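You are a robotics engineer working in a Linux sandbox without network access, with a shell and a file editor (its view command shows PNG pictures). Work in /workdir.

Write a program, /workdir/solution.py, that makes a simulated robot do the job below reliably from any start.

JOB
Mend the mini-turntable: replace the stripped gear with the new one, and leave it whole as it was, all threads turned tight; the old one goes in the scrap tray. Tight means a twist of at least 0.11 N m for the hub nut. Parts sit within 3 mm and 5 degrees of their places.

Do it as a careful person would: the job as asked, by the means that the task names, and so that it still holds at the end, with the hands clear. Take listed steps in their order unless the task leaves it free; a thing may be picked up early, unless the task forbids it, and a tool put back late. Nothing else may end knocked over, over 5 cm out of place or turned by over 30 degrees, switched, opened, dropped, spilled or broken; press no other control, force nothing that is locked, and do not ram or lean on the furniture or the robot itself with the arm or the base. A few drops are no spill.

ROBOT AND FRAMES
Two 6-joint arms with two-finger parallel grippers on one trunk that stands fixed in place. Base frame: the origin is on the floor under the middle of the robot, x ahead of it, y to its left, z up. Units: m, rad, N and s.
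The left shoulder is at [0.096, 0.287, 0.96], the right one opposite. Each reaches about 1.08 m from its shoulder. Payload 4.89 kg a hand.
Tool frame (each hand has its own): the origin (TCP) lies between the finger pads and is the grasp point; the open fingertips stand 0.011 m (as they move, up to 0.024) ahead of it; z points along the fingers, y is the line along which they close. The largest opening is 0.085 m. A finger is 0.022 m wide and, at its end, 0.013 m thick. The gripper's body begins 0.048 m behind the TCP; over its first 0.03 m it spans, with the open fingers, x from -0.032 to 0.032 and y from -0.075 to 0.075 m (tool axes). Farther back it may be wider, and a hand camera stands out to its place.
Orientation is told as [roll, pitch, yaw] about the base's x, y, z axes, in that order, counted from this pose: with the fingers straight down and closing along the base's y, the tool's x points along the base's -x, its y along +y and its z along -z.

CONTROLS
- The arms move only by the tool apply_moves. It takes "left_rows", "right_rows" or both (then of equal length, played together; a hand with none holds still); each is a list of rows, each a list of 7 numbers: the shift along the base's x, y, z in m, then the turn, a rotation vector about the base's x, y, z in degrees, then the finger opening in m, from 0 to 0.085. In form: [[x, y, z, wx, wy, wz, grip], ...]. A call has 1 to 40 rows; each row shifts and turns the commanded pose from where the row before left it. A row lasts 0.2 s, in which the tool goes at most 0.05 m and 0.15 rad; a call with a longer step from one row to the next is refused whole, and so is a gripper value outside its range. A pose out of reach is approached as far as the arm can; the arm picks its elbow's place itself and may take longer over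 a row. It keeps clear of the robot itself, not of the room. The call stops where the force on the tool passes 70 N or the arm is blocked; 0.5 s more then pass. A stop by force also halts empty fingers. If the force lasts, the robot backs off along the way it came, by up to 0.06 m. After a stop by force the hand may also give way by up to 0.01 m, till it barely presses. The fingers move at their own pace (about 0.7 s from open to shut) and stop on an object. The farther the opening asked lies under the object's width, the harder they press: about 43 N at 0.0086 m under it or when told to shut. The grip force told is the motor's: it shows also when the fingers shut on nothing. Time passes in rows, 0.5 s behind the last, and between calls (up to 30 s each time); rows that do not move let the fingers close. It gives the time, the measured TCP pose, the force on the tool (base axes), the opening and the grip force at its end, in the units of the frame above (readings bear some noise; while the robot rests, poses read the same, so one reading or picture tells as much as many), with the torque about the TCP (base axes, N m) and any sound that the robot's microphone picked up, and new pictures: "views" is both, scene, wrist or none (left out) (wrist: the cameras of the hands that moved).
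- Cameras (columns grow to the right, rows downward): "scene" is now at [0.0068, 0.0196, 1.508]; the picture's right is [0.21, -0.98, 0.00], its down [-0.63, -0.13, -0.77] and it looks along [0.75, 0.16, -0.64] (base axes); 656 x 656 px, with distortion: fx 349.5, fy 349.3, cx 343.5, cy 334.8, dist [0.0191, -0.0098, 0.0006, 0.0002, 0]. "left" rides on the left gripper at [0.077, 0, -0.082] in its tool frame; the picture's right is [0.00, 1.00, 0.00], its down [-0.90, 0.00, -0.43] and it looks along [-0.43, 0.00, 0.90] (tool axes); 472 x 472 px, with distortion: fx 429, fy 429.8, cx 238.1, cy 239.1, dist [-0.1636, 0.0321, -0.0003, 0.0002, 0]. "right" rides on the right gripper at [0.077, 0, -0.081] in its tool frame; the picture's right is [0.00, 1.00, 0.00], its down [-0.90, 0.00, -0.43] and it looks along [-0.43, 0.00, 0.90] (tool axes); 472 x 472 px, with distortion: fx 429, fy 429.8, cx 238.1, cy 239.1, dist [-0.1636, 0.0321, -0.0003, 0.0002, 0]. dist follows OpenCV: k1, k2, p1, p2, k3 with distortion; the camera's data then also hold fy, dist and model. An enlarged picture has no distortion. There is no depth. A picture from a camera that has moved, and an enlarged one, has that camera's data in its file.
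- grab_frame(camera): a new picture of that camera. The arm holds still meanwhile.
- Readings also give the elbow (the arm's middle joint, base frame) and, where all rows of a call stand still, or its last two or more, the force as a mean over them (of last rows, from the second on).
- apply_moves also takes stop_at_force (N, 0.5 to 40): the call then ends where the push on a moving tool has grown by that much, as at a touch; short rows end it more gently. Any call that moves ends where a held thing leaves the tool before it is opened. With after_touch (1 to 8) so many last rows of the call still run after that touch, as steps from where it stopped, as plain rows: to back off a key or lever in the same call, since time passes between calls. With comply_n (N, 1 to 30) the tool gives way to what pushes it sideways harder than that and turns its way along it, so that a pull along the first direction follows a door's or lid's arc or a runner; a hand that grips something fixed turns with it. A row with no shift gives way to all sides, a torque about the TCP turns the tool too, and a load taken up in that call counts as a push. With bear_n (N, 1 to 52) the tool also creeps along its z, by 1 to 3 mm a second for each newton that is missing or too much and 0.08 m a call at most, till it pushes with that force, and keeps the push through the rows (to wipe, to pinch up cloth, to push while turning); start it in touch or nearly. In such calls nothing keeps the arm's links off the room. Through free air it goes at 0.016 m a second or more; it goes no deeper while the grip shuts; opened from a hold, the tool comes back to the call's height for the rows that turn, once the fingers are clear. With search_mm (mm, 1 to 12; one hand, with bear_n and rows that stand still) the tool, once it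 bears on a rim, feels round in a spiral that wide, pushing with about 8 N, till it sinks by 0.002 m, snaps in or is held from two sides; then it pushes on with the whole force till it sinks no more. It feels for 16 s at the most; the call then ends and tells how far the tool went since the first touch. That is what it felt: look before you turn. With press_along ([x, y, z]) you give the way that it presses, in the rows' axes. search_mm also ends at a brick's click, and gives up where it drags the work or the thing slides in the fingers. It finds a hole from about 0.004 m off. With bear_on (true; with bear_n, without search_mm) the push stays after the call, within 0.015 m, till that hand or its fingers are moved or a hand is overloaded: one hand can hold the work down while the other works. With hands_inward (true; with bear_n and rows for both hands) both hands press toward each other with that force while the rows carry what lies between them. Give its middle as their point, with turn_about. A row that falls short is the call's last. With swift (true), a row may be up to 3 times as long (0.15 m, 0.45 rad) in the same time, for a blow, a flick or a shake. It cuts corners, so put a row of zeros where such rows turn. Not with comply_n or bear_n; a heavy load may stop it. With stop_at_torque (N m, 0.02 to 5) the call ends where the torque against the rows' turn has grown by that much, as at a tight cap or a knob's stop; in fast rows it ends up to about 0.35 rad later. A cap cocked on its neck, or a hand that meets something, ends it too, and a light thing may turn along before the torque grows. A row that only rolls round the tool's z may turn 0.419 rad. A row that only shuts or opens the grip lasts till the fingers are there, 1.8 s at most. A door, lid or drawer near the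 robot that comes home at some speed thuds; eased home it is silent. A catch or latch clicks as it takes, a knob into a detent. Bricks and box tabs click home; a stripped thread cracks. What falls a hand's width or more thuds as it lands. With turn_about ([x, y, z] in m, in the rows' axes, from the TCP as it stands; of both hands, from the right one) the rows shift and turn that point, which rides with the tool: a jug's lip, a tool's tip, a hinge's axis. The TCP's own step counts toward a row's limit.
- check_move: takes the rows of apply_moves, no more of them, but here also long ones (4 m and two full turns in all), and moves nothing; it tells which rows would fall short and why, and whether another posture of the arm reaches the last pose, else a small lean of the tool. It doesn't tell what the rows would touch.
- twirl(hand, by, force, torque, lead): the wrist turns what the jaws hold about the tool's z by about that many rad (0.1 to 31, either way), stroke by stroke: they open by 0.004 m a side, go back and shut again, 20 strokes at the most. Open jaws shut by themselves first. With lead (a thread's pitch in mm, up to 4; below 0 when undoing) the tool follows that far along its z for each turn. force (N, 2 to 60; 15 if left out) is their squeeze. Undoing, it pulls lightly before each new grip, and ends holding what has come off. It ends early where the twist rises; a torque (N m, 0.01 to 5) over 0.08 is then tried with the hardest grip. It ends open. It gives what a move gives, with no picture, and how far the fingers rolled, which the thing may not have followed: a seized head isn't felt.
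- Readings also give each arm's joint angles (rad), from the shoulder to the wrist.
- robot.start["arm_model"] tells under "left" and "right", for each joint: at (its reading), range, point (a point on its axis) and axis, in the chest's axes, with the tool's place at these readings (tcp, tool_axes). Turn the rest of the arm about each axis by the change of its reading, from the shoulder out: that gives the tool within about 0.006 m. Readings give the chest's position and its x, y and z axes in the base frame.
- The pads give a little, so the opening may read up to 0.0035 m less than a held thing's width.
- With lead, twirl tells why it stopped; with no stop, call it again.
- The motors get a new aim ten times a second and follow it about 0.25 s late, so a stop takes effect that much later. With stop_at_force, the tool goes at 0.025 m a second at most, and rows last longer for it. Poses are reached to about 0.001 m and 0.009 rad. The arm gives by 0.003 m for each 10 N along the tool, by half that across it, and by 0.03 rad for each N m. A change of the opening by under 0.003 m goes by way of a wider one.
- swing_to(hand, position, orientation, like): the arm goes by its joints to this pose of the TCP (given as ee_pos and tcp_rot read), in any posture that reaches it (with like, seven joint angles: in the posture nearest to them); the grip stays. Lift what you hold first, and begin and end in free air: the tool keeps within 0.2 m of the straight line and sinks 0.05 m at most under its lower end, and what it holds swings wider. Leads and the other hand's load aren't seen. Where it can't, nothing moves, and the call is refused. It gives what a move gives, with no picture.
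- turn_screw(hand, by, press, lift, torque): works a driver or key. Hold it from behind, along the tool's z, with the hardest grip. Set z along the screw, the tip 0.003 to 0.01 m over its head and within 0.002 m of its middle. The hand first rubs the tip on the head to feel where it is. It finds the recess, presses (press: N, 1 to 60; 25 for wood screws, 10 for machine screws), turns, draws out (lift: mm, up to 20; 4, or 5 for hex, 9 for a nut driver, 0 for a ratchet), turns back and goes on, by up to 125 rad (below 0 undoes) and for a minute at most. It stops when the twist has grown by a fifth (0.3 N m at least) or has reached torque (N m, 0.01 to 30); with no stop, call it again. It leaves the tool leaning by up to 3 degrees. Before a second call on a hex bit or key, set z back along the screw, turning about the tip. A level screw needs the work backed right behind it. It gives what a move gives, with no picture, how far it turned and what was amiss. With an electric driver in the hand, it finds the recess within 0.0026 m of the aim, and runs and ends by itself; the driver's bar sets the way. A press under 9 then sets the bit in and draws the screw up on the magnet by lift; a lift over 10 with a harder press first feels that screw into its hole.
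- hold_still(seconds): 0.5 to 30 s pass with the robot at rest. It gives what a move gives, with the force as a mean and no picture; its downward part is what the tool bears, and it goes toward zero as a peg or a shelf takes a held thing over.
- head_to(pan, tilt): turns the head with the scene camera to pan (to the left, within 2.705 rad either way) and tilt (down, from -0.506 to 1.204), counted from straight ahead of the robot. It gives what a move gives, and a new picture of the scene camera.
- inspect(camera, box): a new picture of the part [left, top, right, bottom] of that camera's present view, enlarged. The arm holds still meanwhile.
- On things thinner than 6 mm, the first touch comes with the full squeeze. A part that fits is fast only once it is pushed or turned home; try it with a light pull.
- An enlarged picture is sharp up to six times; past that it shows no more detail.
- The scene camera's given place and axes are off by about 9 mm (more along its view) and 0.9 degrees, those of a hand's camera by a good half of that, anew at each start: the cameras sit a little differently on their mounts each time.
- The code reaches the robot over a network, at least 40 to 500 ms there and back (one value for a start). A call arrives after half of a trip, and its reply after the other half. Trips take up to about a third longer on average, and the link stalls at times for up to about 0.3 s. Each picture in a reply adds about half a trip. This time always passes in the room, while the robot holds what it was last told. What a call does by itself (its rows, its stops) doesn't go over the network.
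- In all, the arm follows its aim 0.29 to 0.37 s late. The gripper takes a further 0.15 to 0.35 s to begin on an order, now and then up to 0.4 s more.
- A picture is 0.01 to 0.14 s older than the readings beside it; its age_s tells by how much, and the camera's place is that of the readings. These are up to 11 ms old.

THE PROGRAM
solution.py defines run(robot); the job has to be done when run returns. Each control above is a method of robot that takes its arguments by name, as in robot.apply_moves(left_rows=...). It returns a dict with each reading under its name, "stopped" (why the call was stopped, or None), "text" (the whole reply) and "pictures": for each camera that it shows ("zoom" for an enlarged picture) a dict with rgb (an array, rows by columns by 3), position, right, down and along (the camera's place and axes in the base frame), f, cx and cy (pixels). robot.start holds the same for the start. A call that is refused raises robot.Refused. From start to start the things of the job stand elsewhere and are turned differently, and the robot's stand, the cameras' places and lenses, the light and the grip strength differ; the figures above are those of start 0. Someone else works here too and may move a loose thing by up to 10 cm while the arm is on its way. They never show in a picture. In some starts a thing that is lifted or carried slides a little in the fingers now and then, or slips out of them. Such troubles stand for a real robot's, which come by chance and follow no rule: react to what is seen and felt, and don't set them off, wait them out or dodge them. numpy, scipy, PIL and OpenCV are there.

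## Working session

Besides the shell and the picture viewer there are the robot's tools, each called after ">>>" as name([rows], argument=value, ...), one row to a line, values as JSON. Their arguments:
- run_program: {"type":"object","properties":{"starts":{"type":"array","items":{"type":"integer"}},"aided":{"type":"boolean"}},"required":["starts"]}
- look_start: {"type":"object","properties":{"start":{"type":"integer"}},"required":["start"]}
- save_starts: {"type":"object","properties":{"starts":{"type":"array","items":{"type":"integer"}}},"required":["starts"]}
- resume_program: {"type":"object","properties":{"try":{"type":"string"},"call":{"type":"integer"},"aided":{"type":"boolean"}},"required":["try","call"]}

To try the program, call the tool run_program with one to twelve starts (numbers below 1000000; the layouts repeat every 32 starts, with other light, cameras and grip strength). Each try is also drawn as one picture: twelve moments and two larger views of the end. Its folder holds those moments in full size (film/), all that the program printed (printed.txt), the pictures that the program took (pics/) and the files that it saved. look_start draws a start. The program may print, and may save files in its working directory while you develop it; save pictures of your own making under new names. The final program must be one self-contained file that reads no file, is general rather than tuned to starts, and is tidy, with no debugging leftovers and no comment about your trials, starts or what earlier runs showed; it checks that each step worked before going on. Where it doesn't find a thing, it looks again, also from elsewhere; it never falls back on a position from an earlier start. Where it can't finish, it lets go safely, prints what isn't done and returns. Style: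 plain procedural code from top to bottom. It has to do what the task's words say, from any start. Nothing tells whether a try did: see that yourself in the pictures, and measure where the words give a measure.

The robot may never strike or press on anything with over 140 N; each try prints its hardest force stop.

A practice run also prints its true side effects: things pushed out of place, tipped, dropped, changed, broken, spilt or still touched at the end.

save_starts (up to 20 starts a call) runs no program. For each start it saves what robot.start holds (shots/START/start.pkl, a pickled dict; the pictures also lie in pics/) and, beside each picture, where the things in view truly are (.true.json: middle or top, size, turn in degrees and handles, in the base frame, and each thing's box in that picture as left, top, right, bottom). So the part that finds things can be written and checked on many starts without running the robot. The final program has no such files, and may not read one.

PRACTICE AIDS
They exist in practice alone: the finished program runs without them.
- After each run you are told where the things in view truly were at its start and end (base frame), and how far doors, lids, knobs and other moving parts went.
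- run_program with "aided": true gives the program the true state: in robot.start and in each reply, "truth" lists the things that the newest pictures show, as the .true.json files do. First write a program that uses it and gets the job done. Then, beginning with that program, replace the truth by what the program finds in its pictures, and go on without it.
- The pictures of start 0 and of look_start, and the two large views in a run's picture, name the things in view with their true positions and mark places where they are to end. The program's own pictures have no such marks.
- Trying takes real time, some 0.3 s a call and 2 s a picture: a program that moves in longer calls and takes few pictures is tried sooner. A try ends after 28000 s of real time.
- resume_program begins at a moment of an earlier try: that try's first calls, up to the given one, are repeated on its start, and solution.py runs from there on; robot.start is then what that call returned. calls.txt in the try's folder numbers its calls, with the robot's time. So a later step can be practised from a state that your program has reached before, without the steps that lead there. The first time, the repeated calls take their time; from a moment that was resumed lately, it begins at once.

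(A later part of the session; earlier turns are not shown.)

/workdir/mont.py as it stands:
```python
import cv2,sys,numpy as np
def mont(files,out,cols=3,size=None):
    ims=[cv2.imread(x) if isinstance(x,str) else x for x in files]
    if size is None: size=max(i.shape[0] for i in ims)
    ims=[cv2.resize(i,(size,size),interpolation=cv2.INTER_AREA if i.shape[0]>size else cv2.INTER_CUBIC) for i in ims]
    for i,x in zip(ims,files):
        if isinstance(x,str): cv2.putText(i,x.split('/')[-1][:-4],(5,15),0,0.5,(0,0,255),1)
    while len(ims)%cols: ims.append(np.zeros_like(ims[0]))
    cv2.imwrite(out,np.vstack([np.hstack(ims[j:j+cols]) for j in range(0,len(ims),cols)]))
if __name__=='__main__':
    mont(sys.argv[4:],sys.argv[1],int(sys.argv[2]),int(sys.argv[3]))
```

View /workdir/m_nut.png

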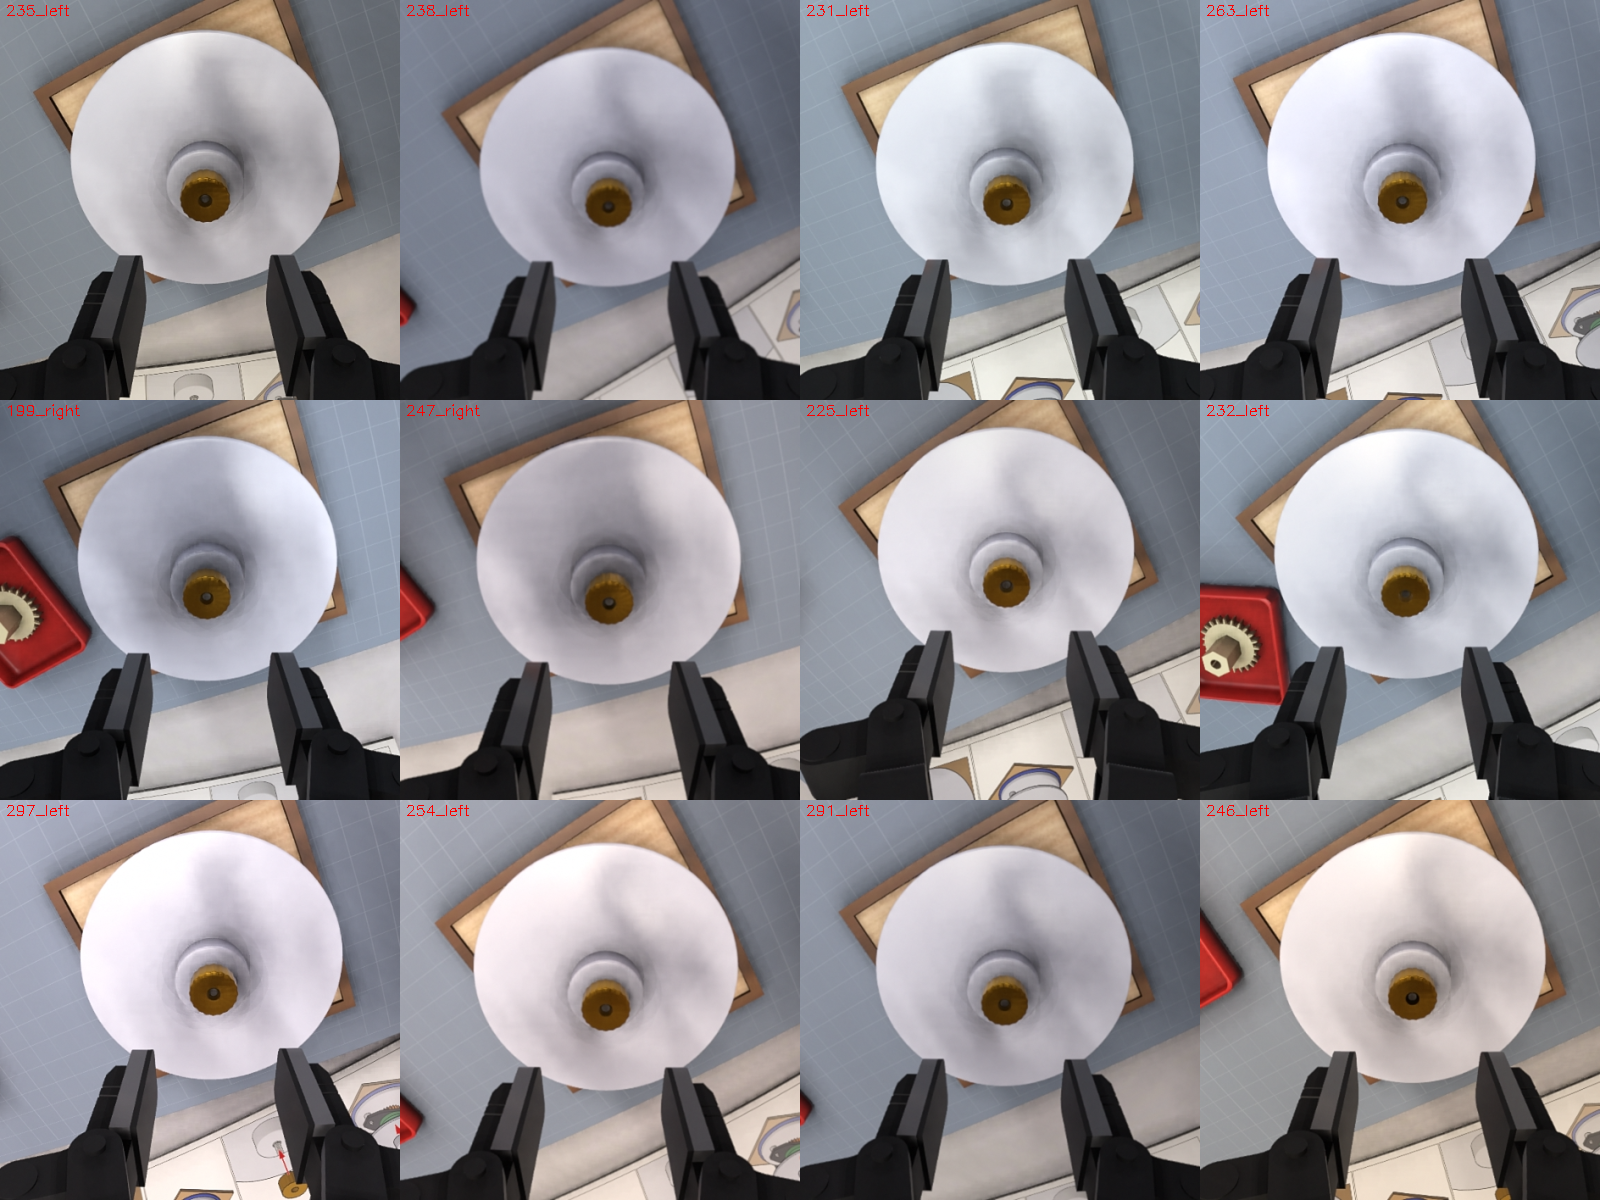

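View /workdir/m_tray.png

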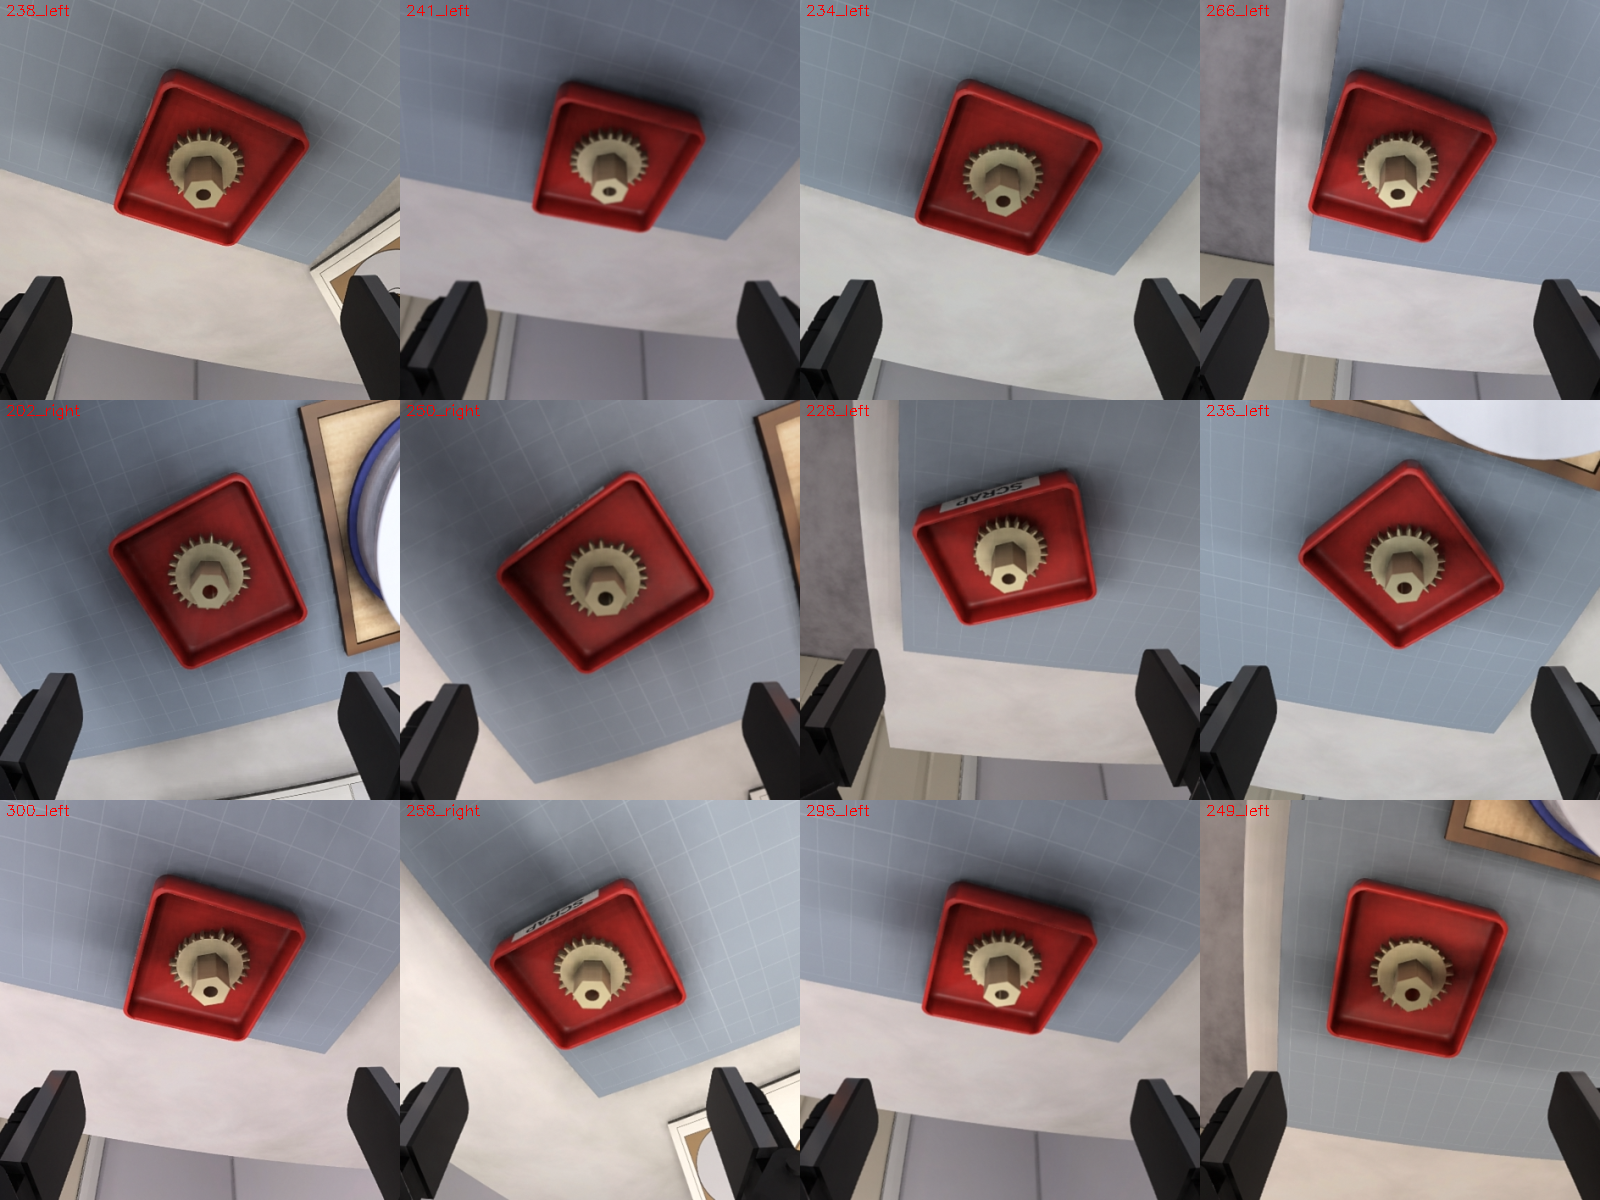

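View /workdir/m_1027.png

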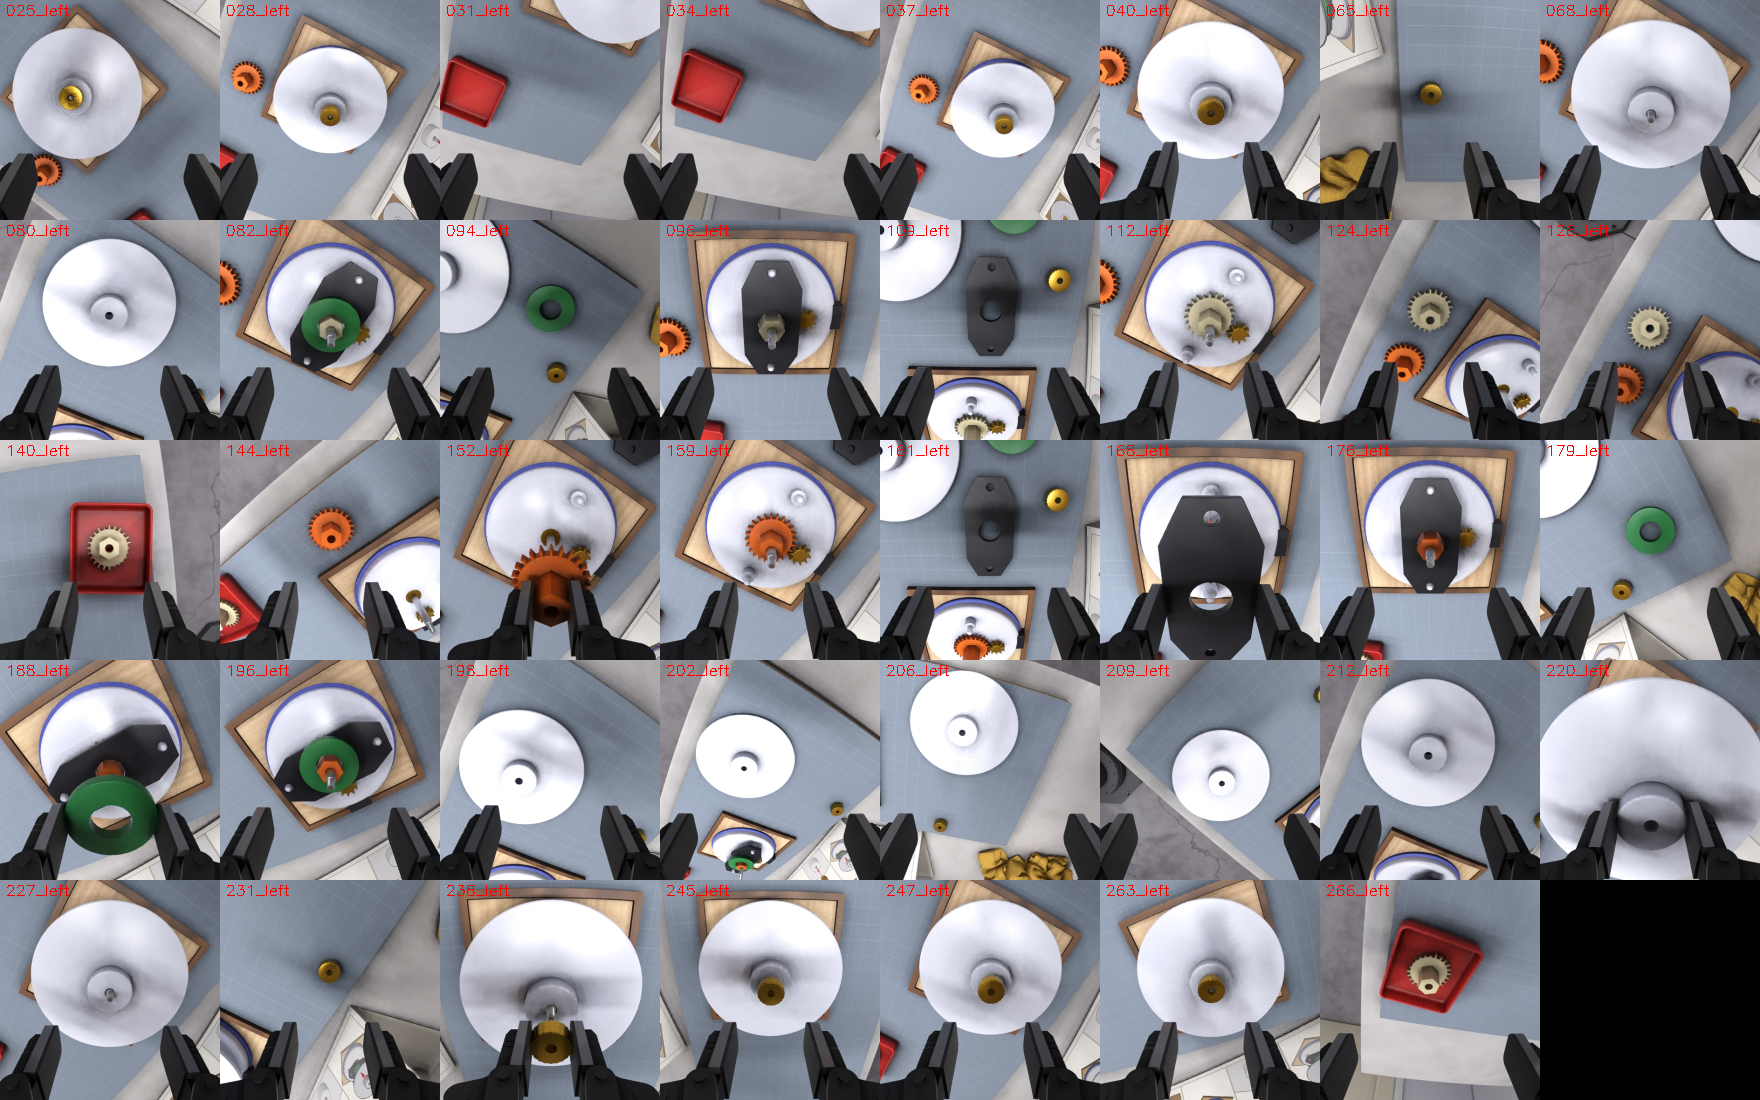

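```bash
cd /workdir && cat > check_run.py <<'E'
"""Montages of a batch: the stack just before the platter goes on, the nut, the tray."""
import glob,sys,cv2,numpy as np
from mont import mont
def inner(p):
    for f in reversed(p):
        im=cv2.imread(f); h=cv2.cvtColor(im,cv2.COLOR_BGR2HSV)[140:330,130:350]
        g=((h[...,0]>48)&(h[...,0]<85)&(h[...,1]>80)).mean(); o=((h[...,0]>4)&(h[...,0]<14)&(h[...,1]>170)).mean()
        if g>0.1 and o>0.02: return f
    return p[0]
a=[];b=[];c=[]
for d in sorted(glob.glob(f'runs/{sys.argv[1]}_start*')):
    p=sorted(glob.glob(d+'/pics/*.png'))
    a.append(inner(p));b.append(p[-2]);c.append(p[-1])
mont(a,'m_inner.png',4,400);mont(b+c,'m_end.png',6,280)
E
python3 check_run.py 026
```

```text
(no output)
```

View /workdir/m_inner.png

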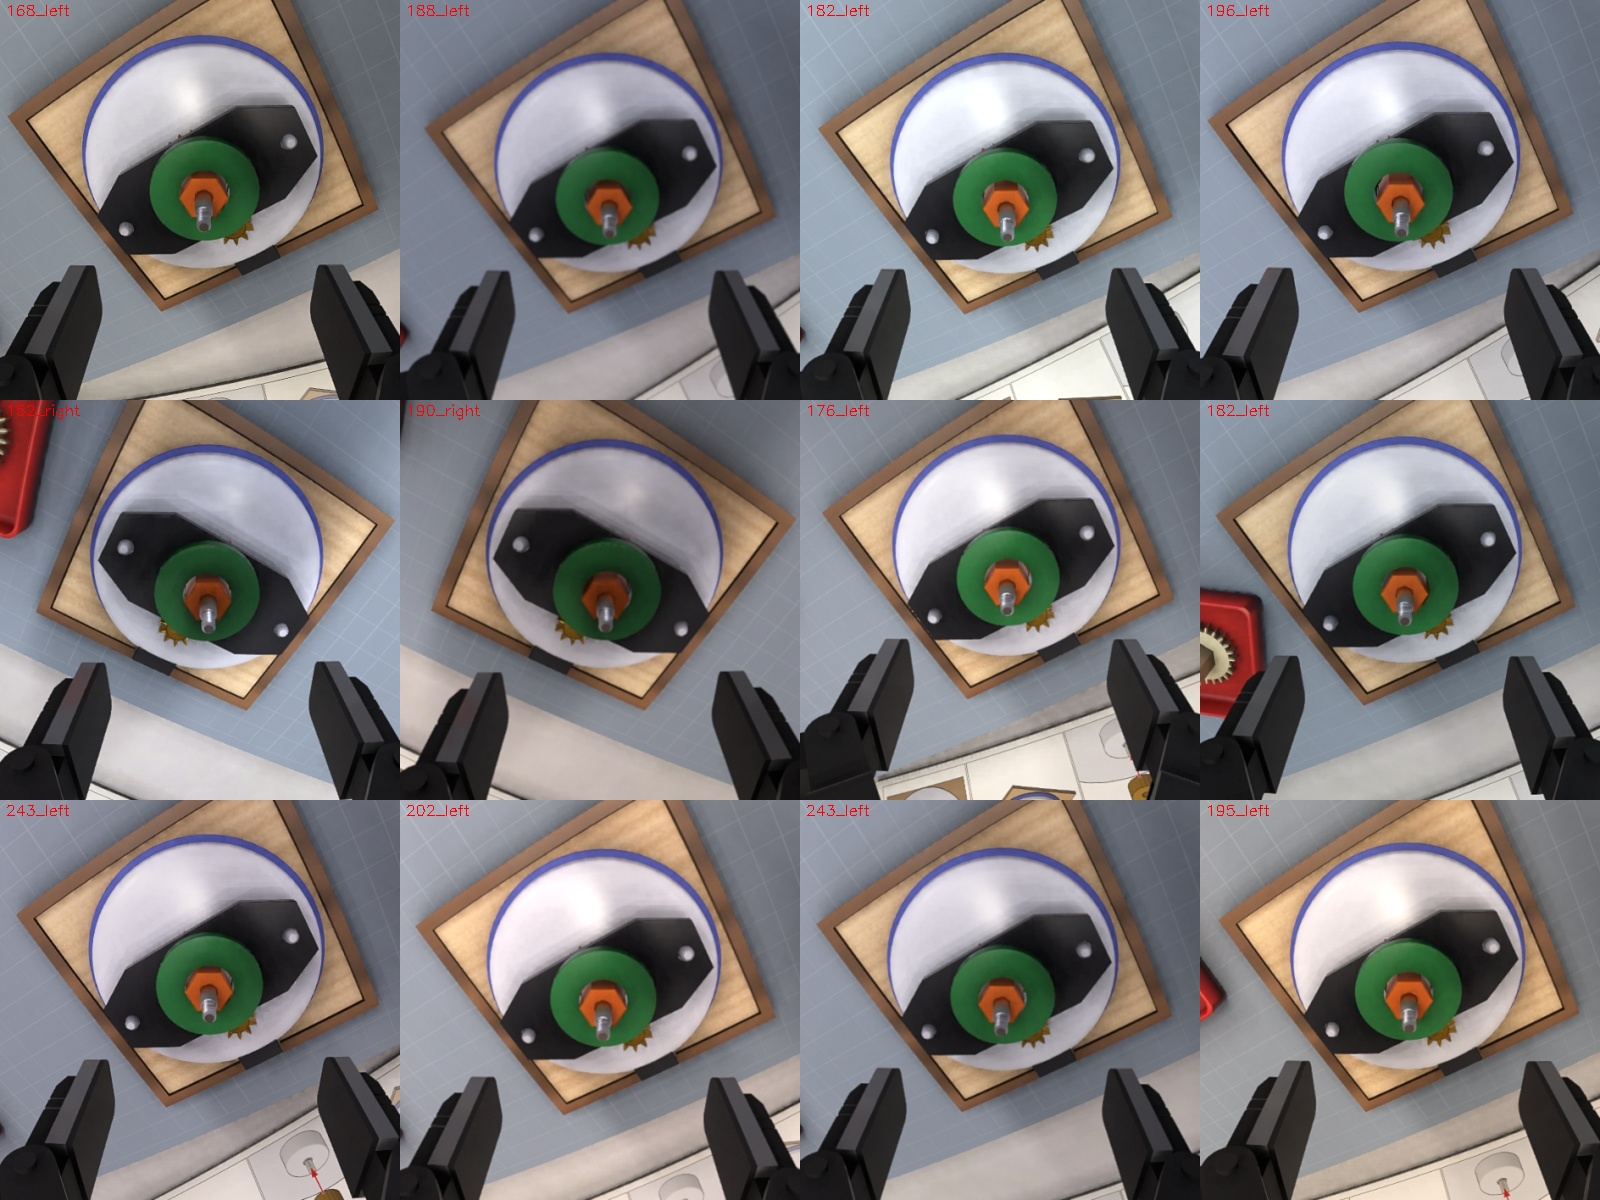

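>>> run_program(starts=[1036,1037,1038,1039,1040,1041,1042,1043,1044,1045,1046,1047], aided=false)

```text
start 1036: the program ran to its end; ended at 721 s after 183 calls; force stops 0; side effects: none; picture: runs/027_start1036/film.png
truly, at the start (base frame, m): gear middle [0.807, -0.024, 0.781], turned -27.0 degrees; mini-turntable platter middle [0.76, 0.23, 0.826], turned -45.0 degrees; hub nut middle [0.76, 0.23, 0.844], turned -45.0 degrees; scrap tray top [0.866, 0.069, 0.769], turned -57.0 degrees; yellow painting t-shirt middle [0.629, 0.724, 0.784]; mini-turntable base middle [0.76, 0.23, 0.807], turned -45.0 degrees; repair board middle [0.746, 0.216, 0.756], turned -45.0 degrees
truly, at the end (base frame, m): mini-turntable platter middle [0.76, 0.23, 0.826], turned -46.0 degrees; hub nut middle [0.76, 0.23, 0.844], turned 173.0 degrees; stripped gear middle [0.864, 0.067, 0.785], turned -57.0 degrees; scrap tray top [0.866, 0.069, 0.769], turned -57.0 degrees
Done: the new gear is in, the hub nut is tight and the stripped gear lies in the scrap tray.

start 1037: the program ran to its end; ended at 757 s after 204 calls; force stops 0; side effects: none; picture: runs/027_start1037/film.png
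truly, at the start (base frame, m): gear middle [0.888, 0.062, 0.781], turned 37.0 degrees; mini-turntable platter middle [0.76, 0.159, 0.826], turned -45.0 degrees; hub nut middle [0.76, 0.159, 0.844], turned -45.0 degrees; scrap tray top [0.955, -0.036, 0.769], turned -45.0 degrees; mini-turntable base middle [0.76, 0.159, 0.807], turned -45.0 degrees; yellow painting t-shirt middle [0.629, 0.653, 0.784]; repair board middle [0.746, 0.145, 0.756], turned -45.0 degrees
truly, at the end (base frame, m): mini-turntable platter middle [0.76, 0.159, 0.826], turned -45.0 degrees; hub nut middle [0.76, 0.159, 0.844], turned 127.0 degrees; stripped gear middle [0.955, -0.036, 0.785], turned 105.0 degrees; scrap tray top [0.955, -0.036, 0.769], turned -45.0 degrees
Done: the new gear is in, the hub nut is tight and the stripped gear lies in the scrap tray.

start 1038: the program ran to its end; ended at 832 s after 240 calls; force stops 0; side effects: none; picture: runs/027_start1038/film.png
truly, at the start (base frame, m): gear middle [0.835, -0.115, 0.781], turned 3.0 degrees; mini-turntable platter middle [0.831, 0.088, 0.826], turned -45.0 degrees; hub nut middle [0.831, 0.088, 0.844], turned -45.0 degrees; scrap tray top [0.934, -0.056, 0.769], turned 40.0 degrees; yellow painting t-shirt middle [0.7, 0.583, 0.784]
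truly, at the end (base frame, m): mini-turntable platter middle [0.83, 0.088, 0.826], turned -46.0 degrees; hub nut middle [0.831, 0.088, 0.844], turned -104.0 degrees; stripped gear middle [0.936, -0.057, 0.785], turned 40.0 degrees; scrap tray top [0.934, -0.056, 0.769], turned 40.0 degrees
new gear: the fingers met something on their way down; trying again
Done: the new gear is in, the hub nut is tight and the stripped gear lies in the scrap tray.

start 1039: the program ran to its end; ended at 805 s after 216 calls; force stops 0; side effects: none; picture: runs/027_start1039/film.png
truly, at the start (base frame, m): gear middle [0.88, -0.007, 0.781], turned 28.0 degrees; mini-turntable platter middle [0.796, 0.124, 0.826], turned -45.0 degrees; hub nut middle [0.796, 0.124, 0.844], turned -45.0 degrees; scrap tray top [0.99, -0.071, 0.769], turned -45.0 degrees; yellow painting t-shirt middle [0.664, 0.618, 0.784]; mini-turntable base middle [0.796, 0.124, 0.807], turned -45.0 degrees
truly, at the end (base frame, m): mini-turntable platter middle [0.796, 0.125, 0.826], turned -47.0 degrees; hub nut middle [0.796, 0.124, 0.844], turned 108.0 degrees; stripped gear middle [0.989, -0.068, 0.785], turned -135.0 degrees; scrap tray top [0.99, -0.071, 0.769], turned -45.0 degrees
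Done: the new gear is in, the hub nut is tight and the stripped gear lies in the scrap tray.

start 1040: the program ran to its end; ended at 855 s after 221 calls; force stops 0; side effects: none; picture: runs/027_start1040/film.png
truly, at the start (base frame, m): gear middle [0.458, -0.487, 0.781], turned -157.0 degrees; mini-turntable platter middle [0.6, -0.375, 0.826], turned -90.0 degrees; hub nut middle [0.6, -0.375, 0.844], turned -90.0 degrees; scrap tray top [0.611, -0.525, 0.769], turned 9.0 degrees; scrap tray middle [0.611, -0.525, 0.776], turned 9.0 degrees; mini-turntable base middle [0.6, -0.375, 0.807], turned -90.0 degrees; repair board middle [0.58, -0.375, 0.756], turned -90.0 degrees
truly, at the end (base frame, m): mini-turntable platter middle [0.599, -0.375, 0.826], turned -90.0 degrees; hub nut middle [0.6, -0.375, 0.844], turned 153.0 degrees; stripped gear middle [0.608, -0.525, 0.785], turned -80.0 degrees; scrap tray top [0.611, -0.525, 0.769], turned 9.0 degrees; mini-turntable base middle [0.6, -0.375, 0.807], turned -90.0 degrees; repair board middle [0.58, -0.375, 0.756], turned -90.0 degrees; scrap tray middle [0.611, -0.525, 0.776], turned 9.0 degrees
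platter: the platter is not where it was expected; trying again
Done: the new gear is in, the hub nut is tight and the stripped gear lies in the scrap tray.

start 1041: the program ran to its end; ended at 753 s after 205 calls; force stops 0; side effects: none; picture: runs/027_start1041/film.png
truly, at the start (base frame, m): gear middle [0.828, 0.003, 0.781], turned 33.0 degrees; mini-turntable platter middle [0.76, 0.23, 0.826], turned -45.0 degrees; hub nut middle [0.76, 0.23, 0.844], turned -45.0 degrees; scrap tray top [0.873, 0.148, 0.769], turned -134.0 degrees; yellow painting t-shirt middle [0.629, 0.724, 0.784]; mini-turntable base middle [0.76, 0.23, 0.807], turned -45.0 degrees; repair board middle [0.746, 0.216, 0.756], turned -45.0 degrees
truly, at the end (base frame, m): mini-turntable platter middle [0.761, 0.229, 0.826], turned -45.0 degrees; hub nut middle [0.76, 0.229, 0.844], turned -93.0 degrees; stripped gear middle [0.87, 0.147, 0.785], turned -42.0 degrees; scrap tray top [0.873, 0.148, 0.769], turned -134.0 degrees
platter: it slipped out of the fingers; trying again
Done: the new gear is in, the hub nut is tight and the stripped gear lies in the scrap tray.

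start 1042: the program ran to its end; ended at 1124 s after 357 calls; force stops 0; side effects: none; picture: runs/027_start1042/film.png
truly, at the start (base frame, m): gear middle [0.856, -0.072, 0.781], turned -173.0 degrees; mini-turntable platter middle [0.796, 0.053, 0.826], turned -45.0 degrees; hub nut middle [0.796, 0.053, 0.844], turned -45.0 degrees; scrap tray top [0.99, -0.142, 0.769], turned -45.0 degrees; repair board middle [0.781, 0.039, 0.756], turned -45.0 degrees; mini-turntable base middle [0.796, 0.053, 0.807], turned -45.0 degrees
truly, at the end (base frame, m): mini-turntable platter middle [0.795, 0.053, 0.826], turned -47.0 degrees; hub nut middle [0.795, 0.053, 0.844], turned 157.0 degrees; stripped gear middle [0.989, -0.141, 0.785], turned 75.0 degrees; scrap tray top [0.99, -0.142, 0.769], turned -45.0 degrees; glue bottle middle [0.235, 0.768, 1.047], turned -10.0 degrees; yellow painting t-shirt middle [0.664, 0.547, 0.784]
bridge: it slipped out of the fingers; trying again
new gear: the fingers did not get hold of it; trying again
bridge: it slipped out of the fingers; trying again
Done: the new gear is in, the hub nut is tight and the stripped gear lies in the scrap tray.

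start 1043: the program ran to its end; ended at 1016 s after 284 calls; force stops 0; side effects: none; picture: runs/027_start1043/film.png
truly, at the start (base frame, m): gear middle [0.846, -0.103, 0.781], turned -135.0 degrees; mini-turntable platter middle [0.866, 0.053, 0.826], turned -45.0 degrees; hub nut middle [0.866, 0.053, 0.844], turned -45.0 degrees; scrap tray top [1.061, -0.142, 0.769], turned -45.0 degrees
truly, at the end (base frame, m): mini-turntable platter middle [0.866, 0.053, 0.826], turned -45.0 degrees; hub nut middle [0.866, 0.053, 0.844], turned -105.0 degrees; stripped gear middle [1.058, -0.14, 0.785], turned -45.0 degrees; scrap tray top [1.061, -0.142, 0.769], turned -45.0 degrees; glue bottle middle [0.306, 0.768, 1.047], turned -10.0 degrees
bridge: the fingers did not get hold of it; trying again
old gear: the fingers did not get hold of it; trying again
Done: the new gear is in, the hub nut is tight and the stripped gear lies in the scrap tray.

start 1044: the program ran to its end; ended at 807 s after 202 calls; force stops 0; side effects: none; picture: runs/027_start1044/film.png
truly, at the start (base frame, m): gear middle [0.895, 0.106, 0.781], turned -72.0 degrees; mini-turntable platter middle [0.831, 0.23, 0.826], turned -45.0 degrees; hub nut middle [0.831, 0.23, 0.844], turned -45.0 degrees; scrap tray top [0.966, 0.015, 0.769], turned 64.0 degrees; mini-turntable base middle [0.831, 0.23, 0.807], turned -45.0 degrees; repair board middle [0.817, 0.215, 0.756], turned -45.0 degrees; yellow painting t-shirt middle [0.7, 0.724, 0.784]
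truly, at the end (base frame, m): mini-turntable platter middle [0.831, 0.23, 0.826], turned -45.0 degrees; hub nut middle [0.831, 0.23, 0.844], turned 175.0 degrees; stripped gear middle [0.965, 0.017, 0.785], turned 94.0 degrees; scrap tray top [0.966, 0.015, 0.769], turned 64.0 degrees
Done: the new gear is in, the hub nut is tight and the stripped gear lies in the scrap tray.

start 1045: the program ran to its end; ended at 812 s after 233 calls; force stops 0; side effects: none; picture: runs/027_start1045/film.png
truly, at the start (base frame, m): gear middle [0.867, -0.197, 0.781], turned 73.0 degrees; mini-turntable platter middle [0.796, 0.053, 0.826], turned -45.0 degrees; hub nut middle [0.796, 0.053, 0.844], turned -45.0 degrees; scrap tray top [0.99, -0.142, 0.769], turned -45.0 degrees; mini-turntable base middle [0.796, 0.053, 0.807], turned -45.0 degrees; repair board middle [0.781, 0.039, 0.756], turned -45.0 degrees
truly, at the end (base frame, m): mini-turntable platter middle [0.796, 0.053, 0.826], turned -45.0 degrees; hub nut middle [0.796, 0.053, 0.844], turned -104.0 degrees; stripped gear middle [0.99, -0.141, 0.785], turned 75.0 degrees; scrap tray top [0.99, -0.142, 0.769], turned -45.0 degrees; yellow painting t-shirt middle [0.664, 0.547, 0.784]
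Done: the new gear is in, the hub nut is tight and the stripped gear lies in the scrap tray.

start 1046: the program ran to its end; ended at 846 s after 214 calls; force stops 0; side effects: none; picture: runs/027_start1046/film.png
truly, at the start (base frame, m): gear middle [0.785, 0.085, 0.781], turned 44.0 degrees; mini-turntable platter middle [0.831, 0.23, 0.826], turned -45.0 degrees; hub nut middle [0.831, 0.23, 0.844], turned -45.0 degrees; scrap tray top [0.965, 0.131, 0.769], turned 47.0 degrees; mini-turntable base middle [0.831, 0.23, 0.807], turned -45.0 degrees; repair board middle [0.817, 0.215, 0.756], turned -45.0 degrees
truly, at the end (base frame, m): mini-turntable platter middle [0.831, 0.23, 0.826], turned -46.0 degrees; hub nut middle [0.831, 0.229, 0.844], turned 172.0 degrees; stripped gear middle [0.965, 0.134, 0.785], turned 168.0 degrees; scrap tray top [0.965, 0.131, 0.769], turned 47.0 degrees
nut: it has slid in the fingers; trying again
Done: the new gear is in, the hub nut is tight and the stripped gear lies in the scrap tray.

start 1047: the program ran to its end; ended at 813 s after 220 calls; force stops 0; side effects: none; picture: runs/027_start1047/film.png
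truly, at the start (base frame, m): gear middle [0.894, 0.03, 0.781], turned -11.0 degrees; mini-turntable platter middle [0.796, 0.265, 0.826], turned -45.0 degrees; hub nut middle [0.796, 0.265, 0.844], turned -45.0 degrees; scrap tray top [0.99, 0.07, 0.769], turned -45.0 degrees; mini-turntable base middle [0.796, 0.265, 0.807], turned -45.0 degrees; repair board middle [0.781, 0.251, 0.756], turned -45.0 degrees
truly, at the end (base frame, m): mini-turntable platter middle [0.795, 0.265, 0.826], turned -45.0 degrees; hub nut middle [0.795, 0.265, 0.844], turned 171.0 degrees; stripped gear middle [0.993, 0.07, 0.785], turned 105.0 degrees; scrap tray top [0.99, 0.07, 0.769], turned -45.0 degrees
Done: the new gear is in, the hub nut is tight and the stripped gear lies in the scrap tray.
```

```bash
cd /workdir; python3 check_run.py 027; python3 - <<'E'
import glob
from mont import mont
p=sorted(glob.glob('runs/027_start1043/pics/*.png'))
mont(p[12:],'m_1043.png',9,200)
E
```

```text
(no output)
```

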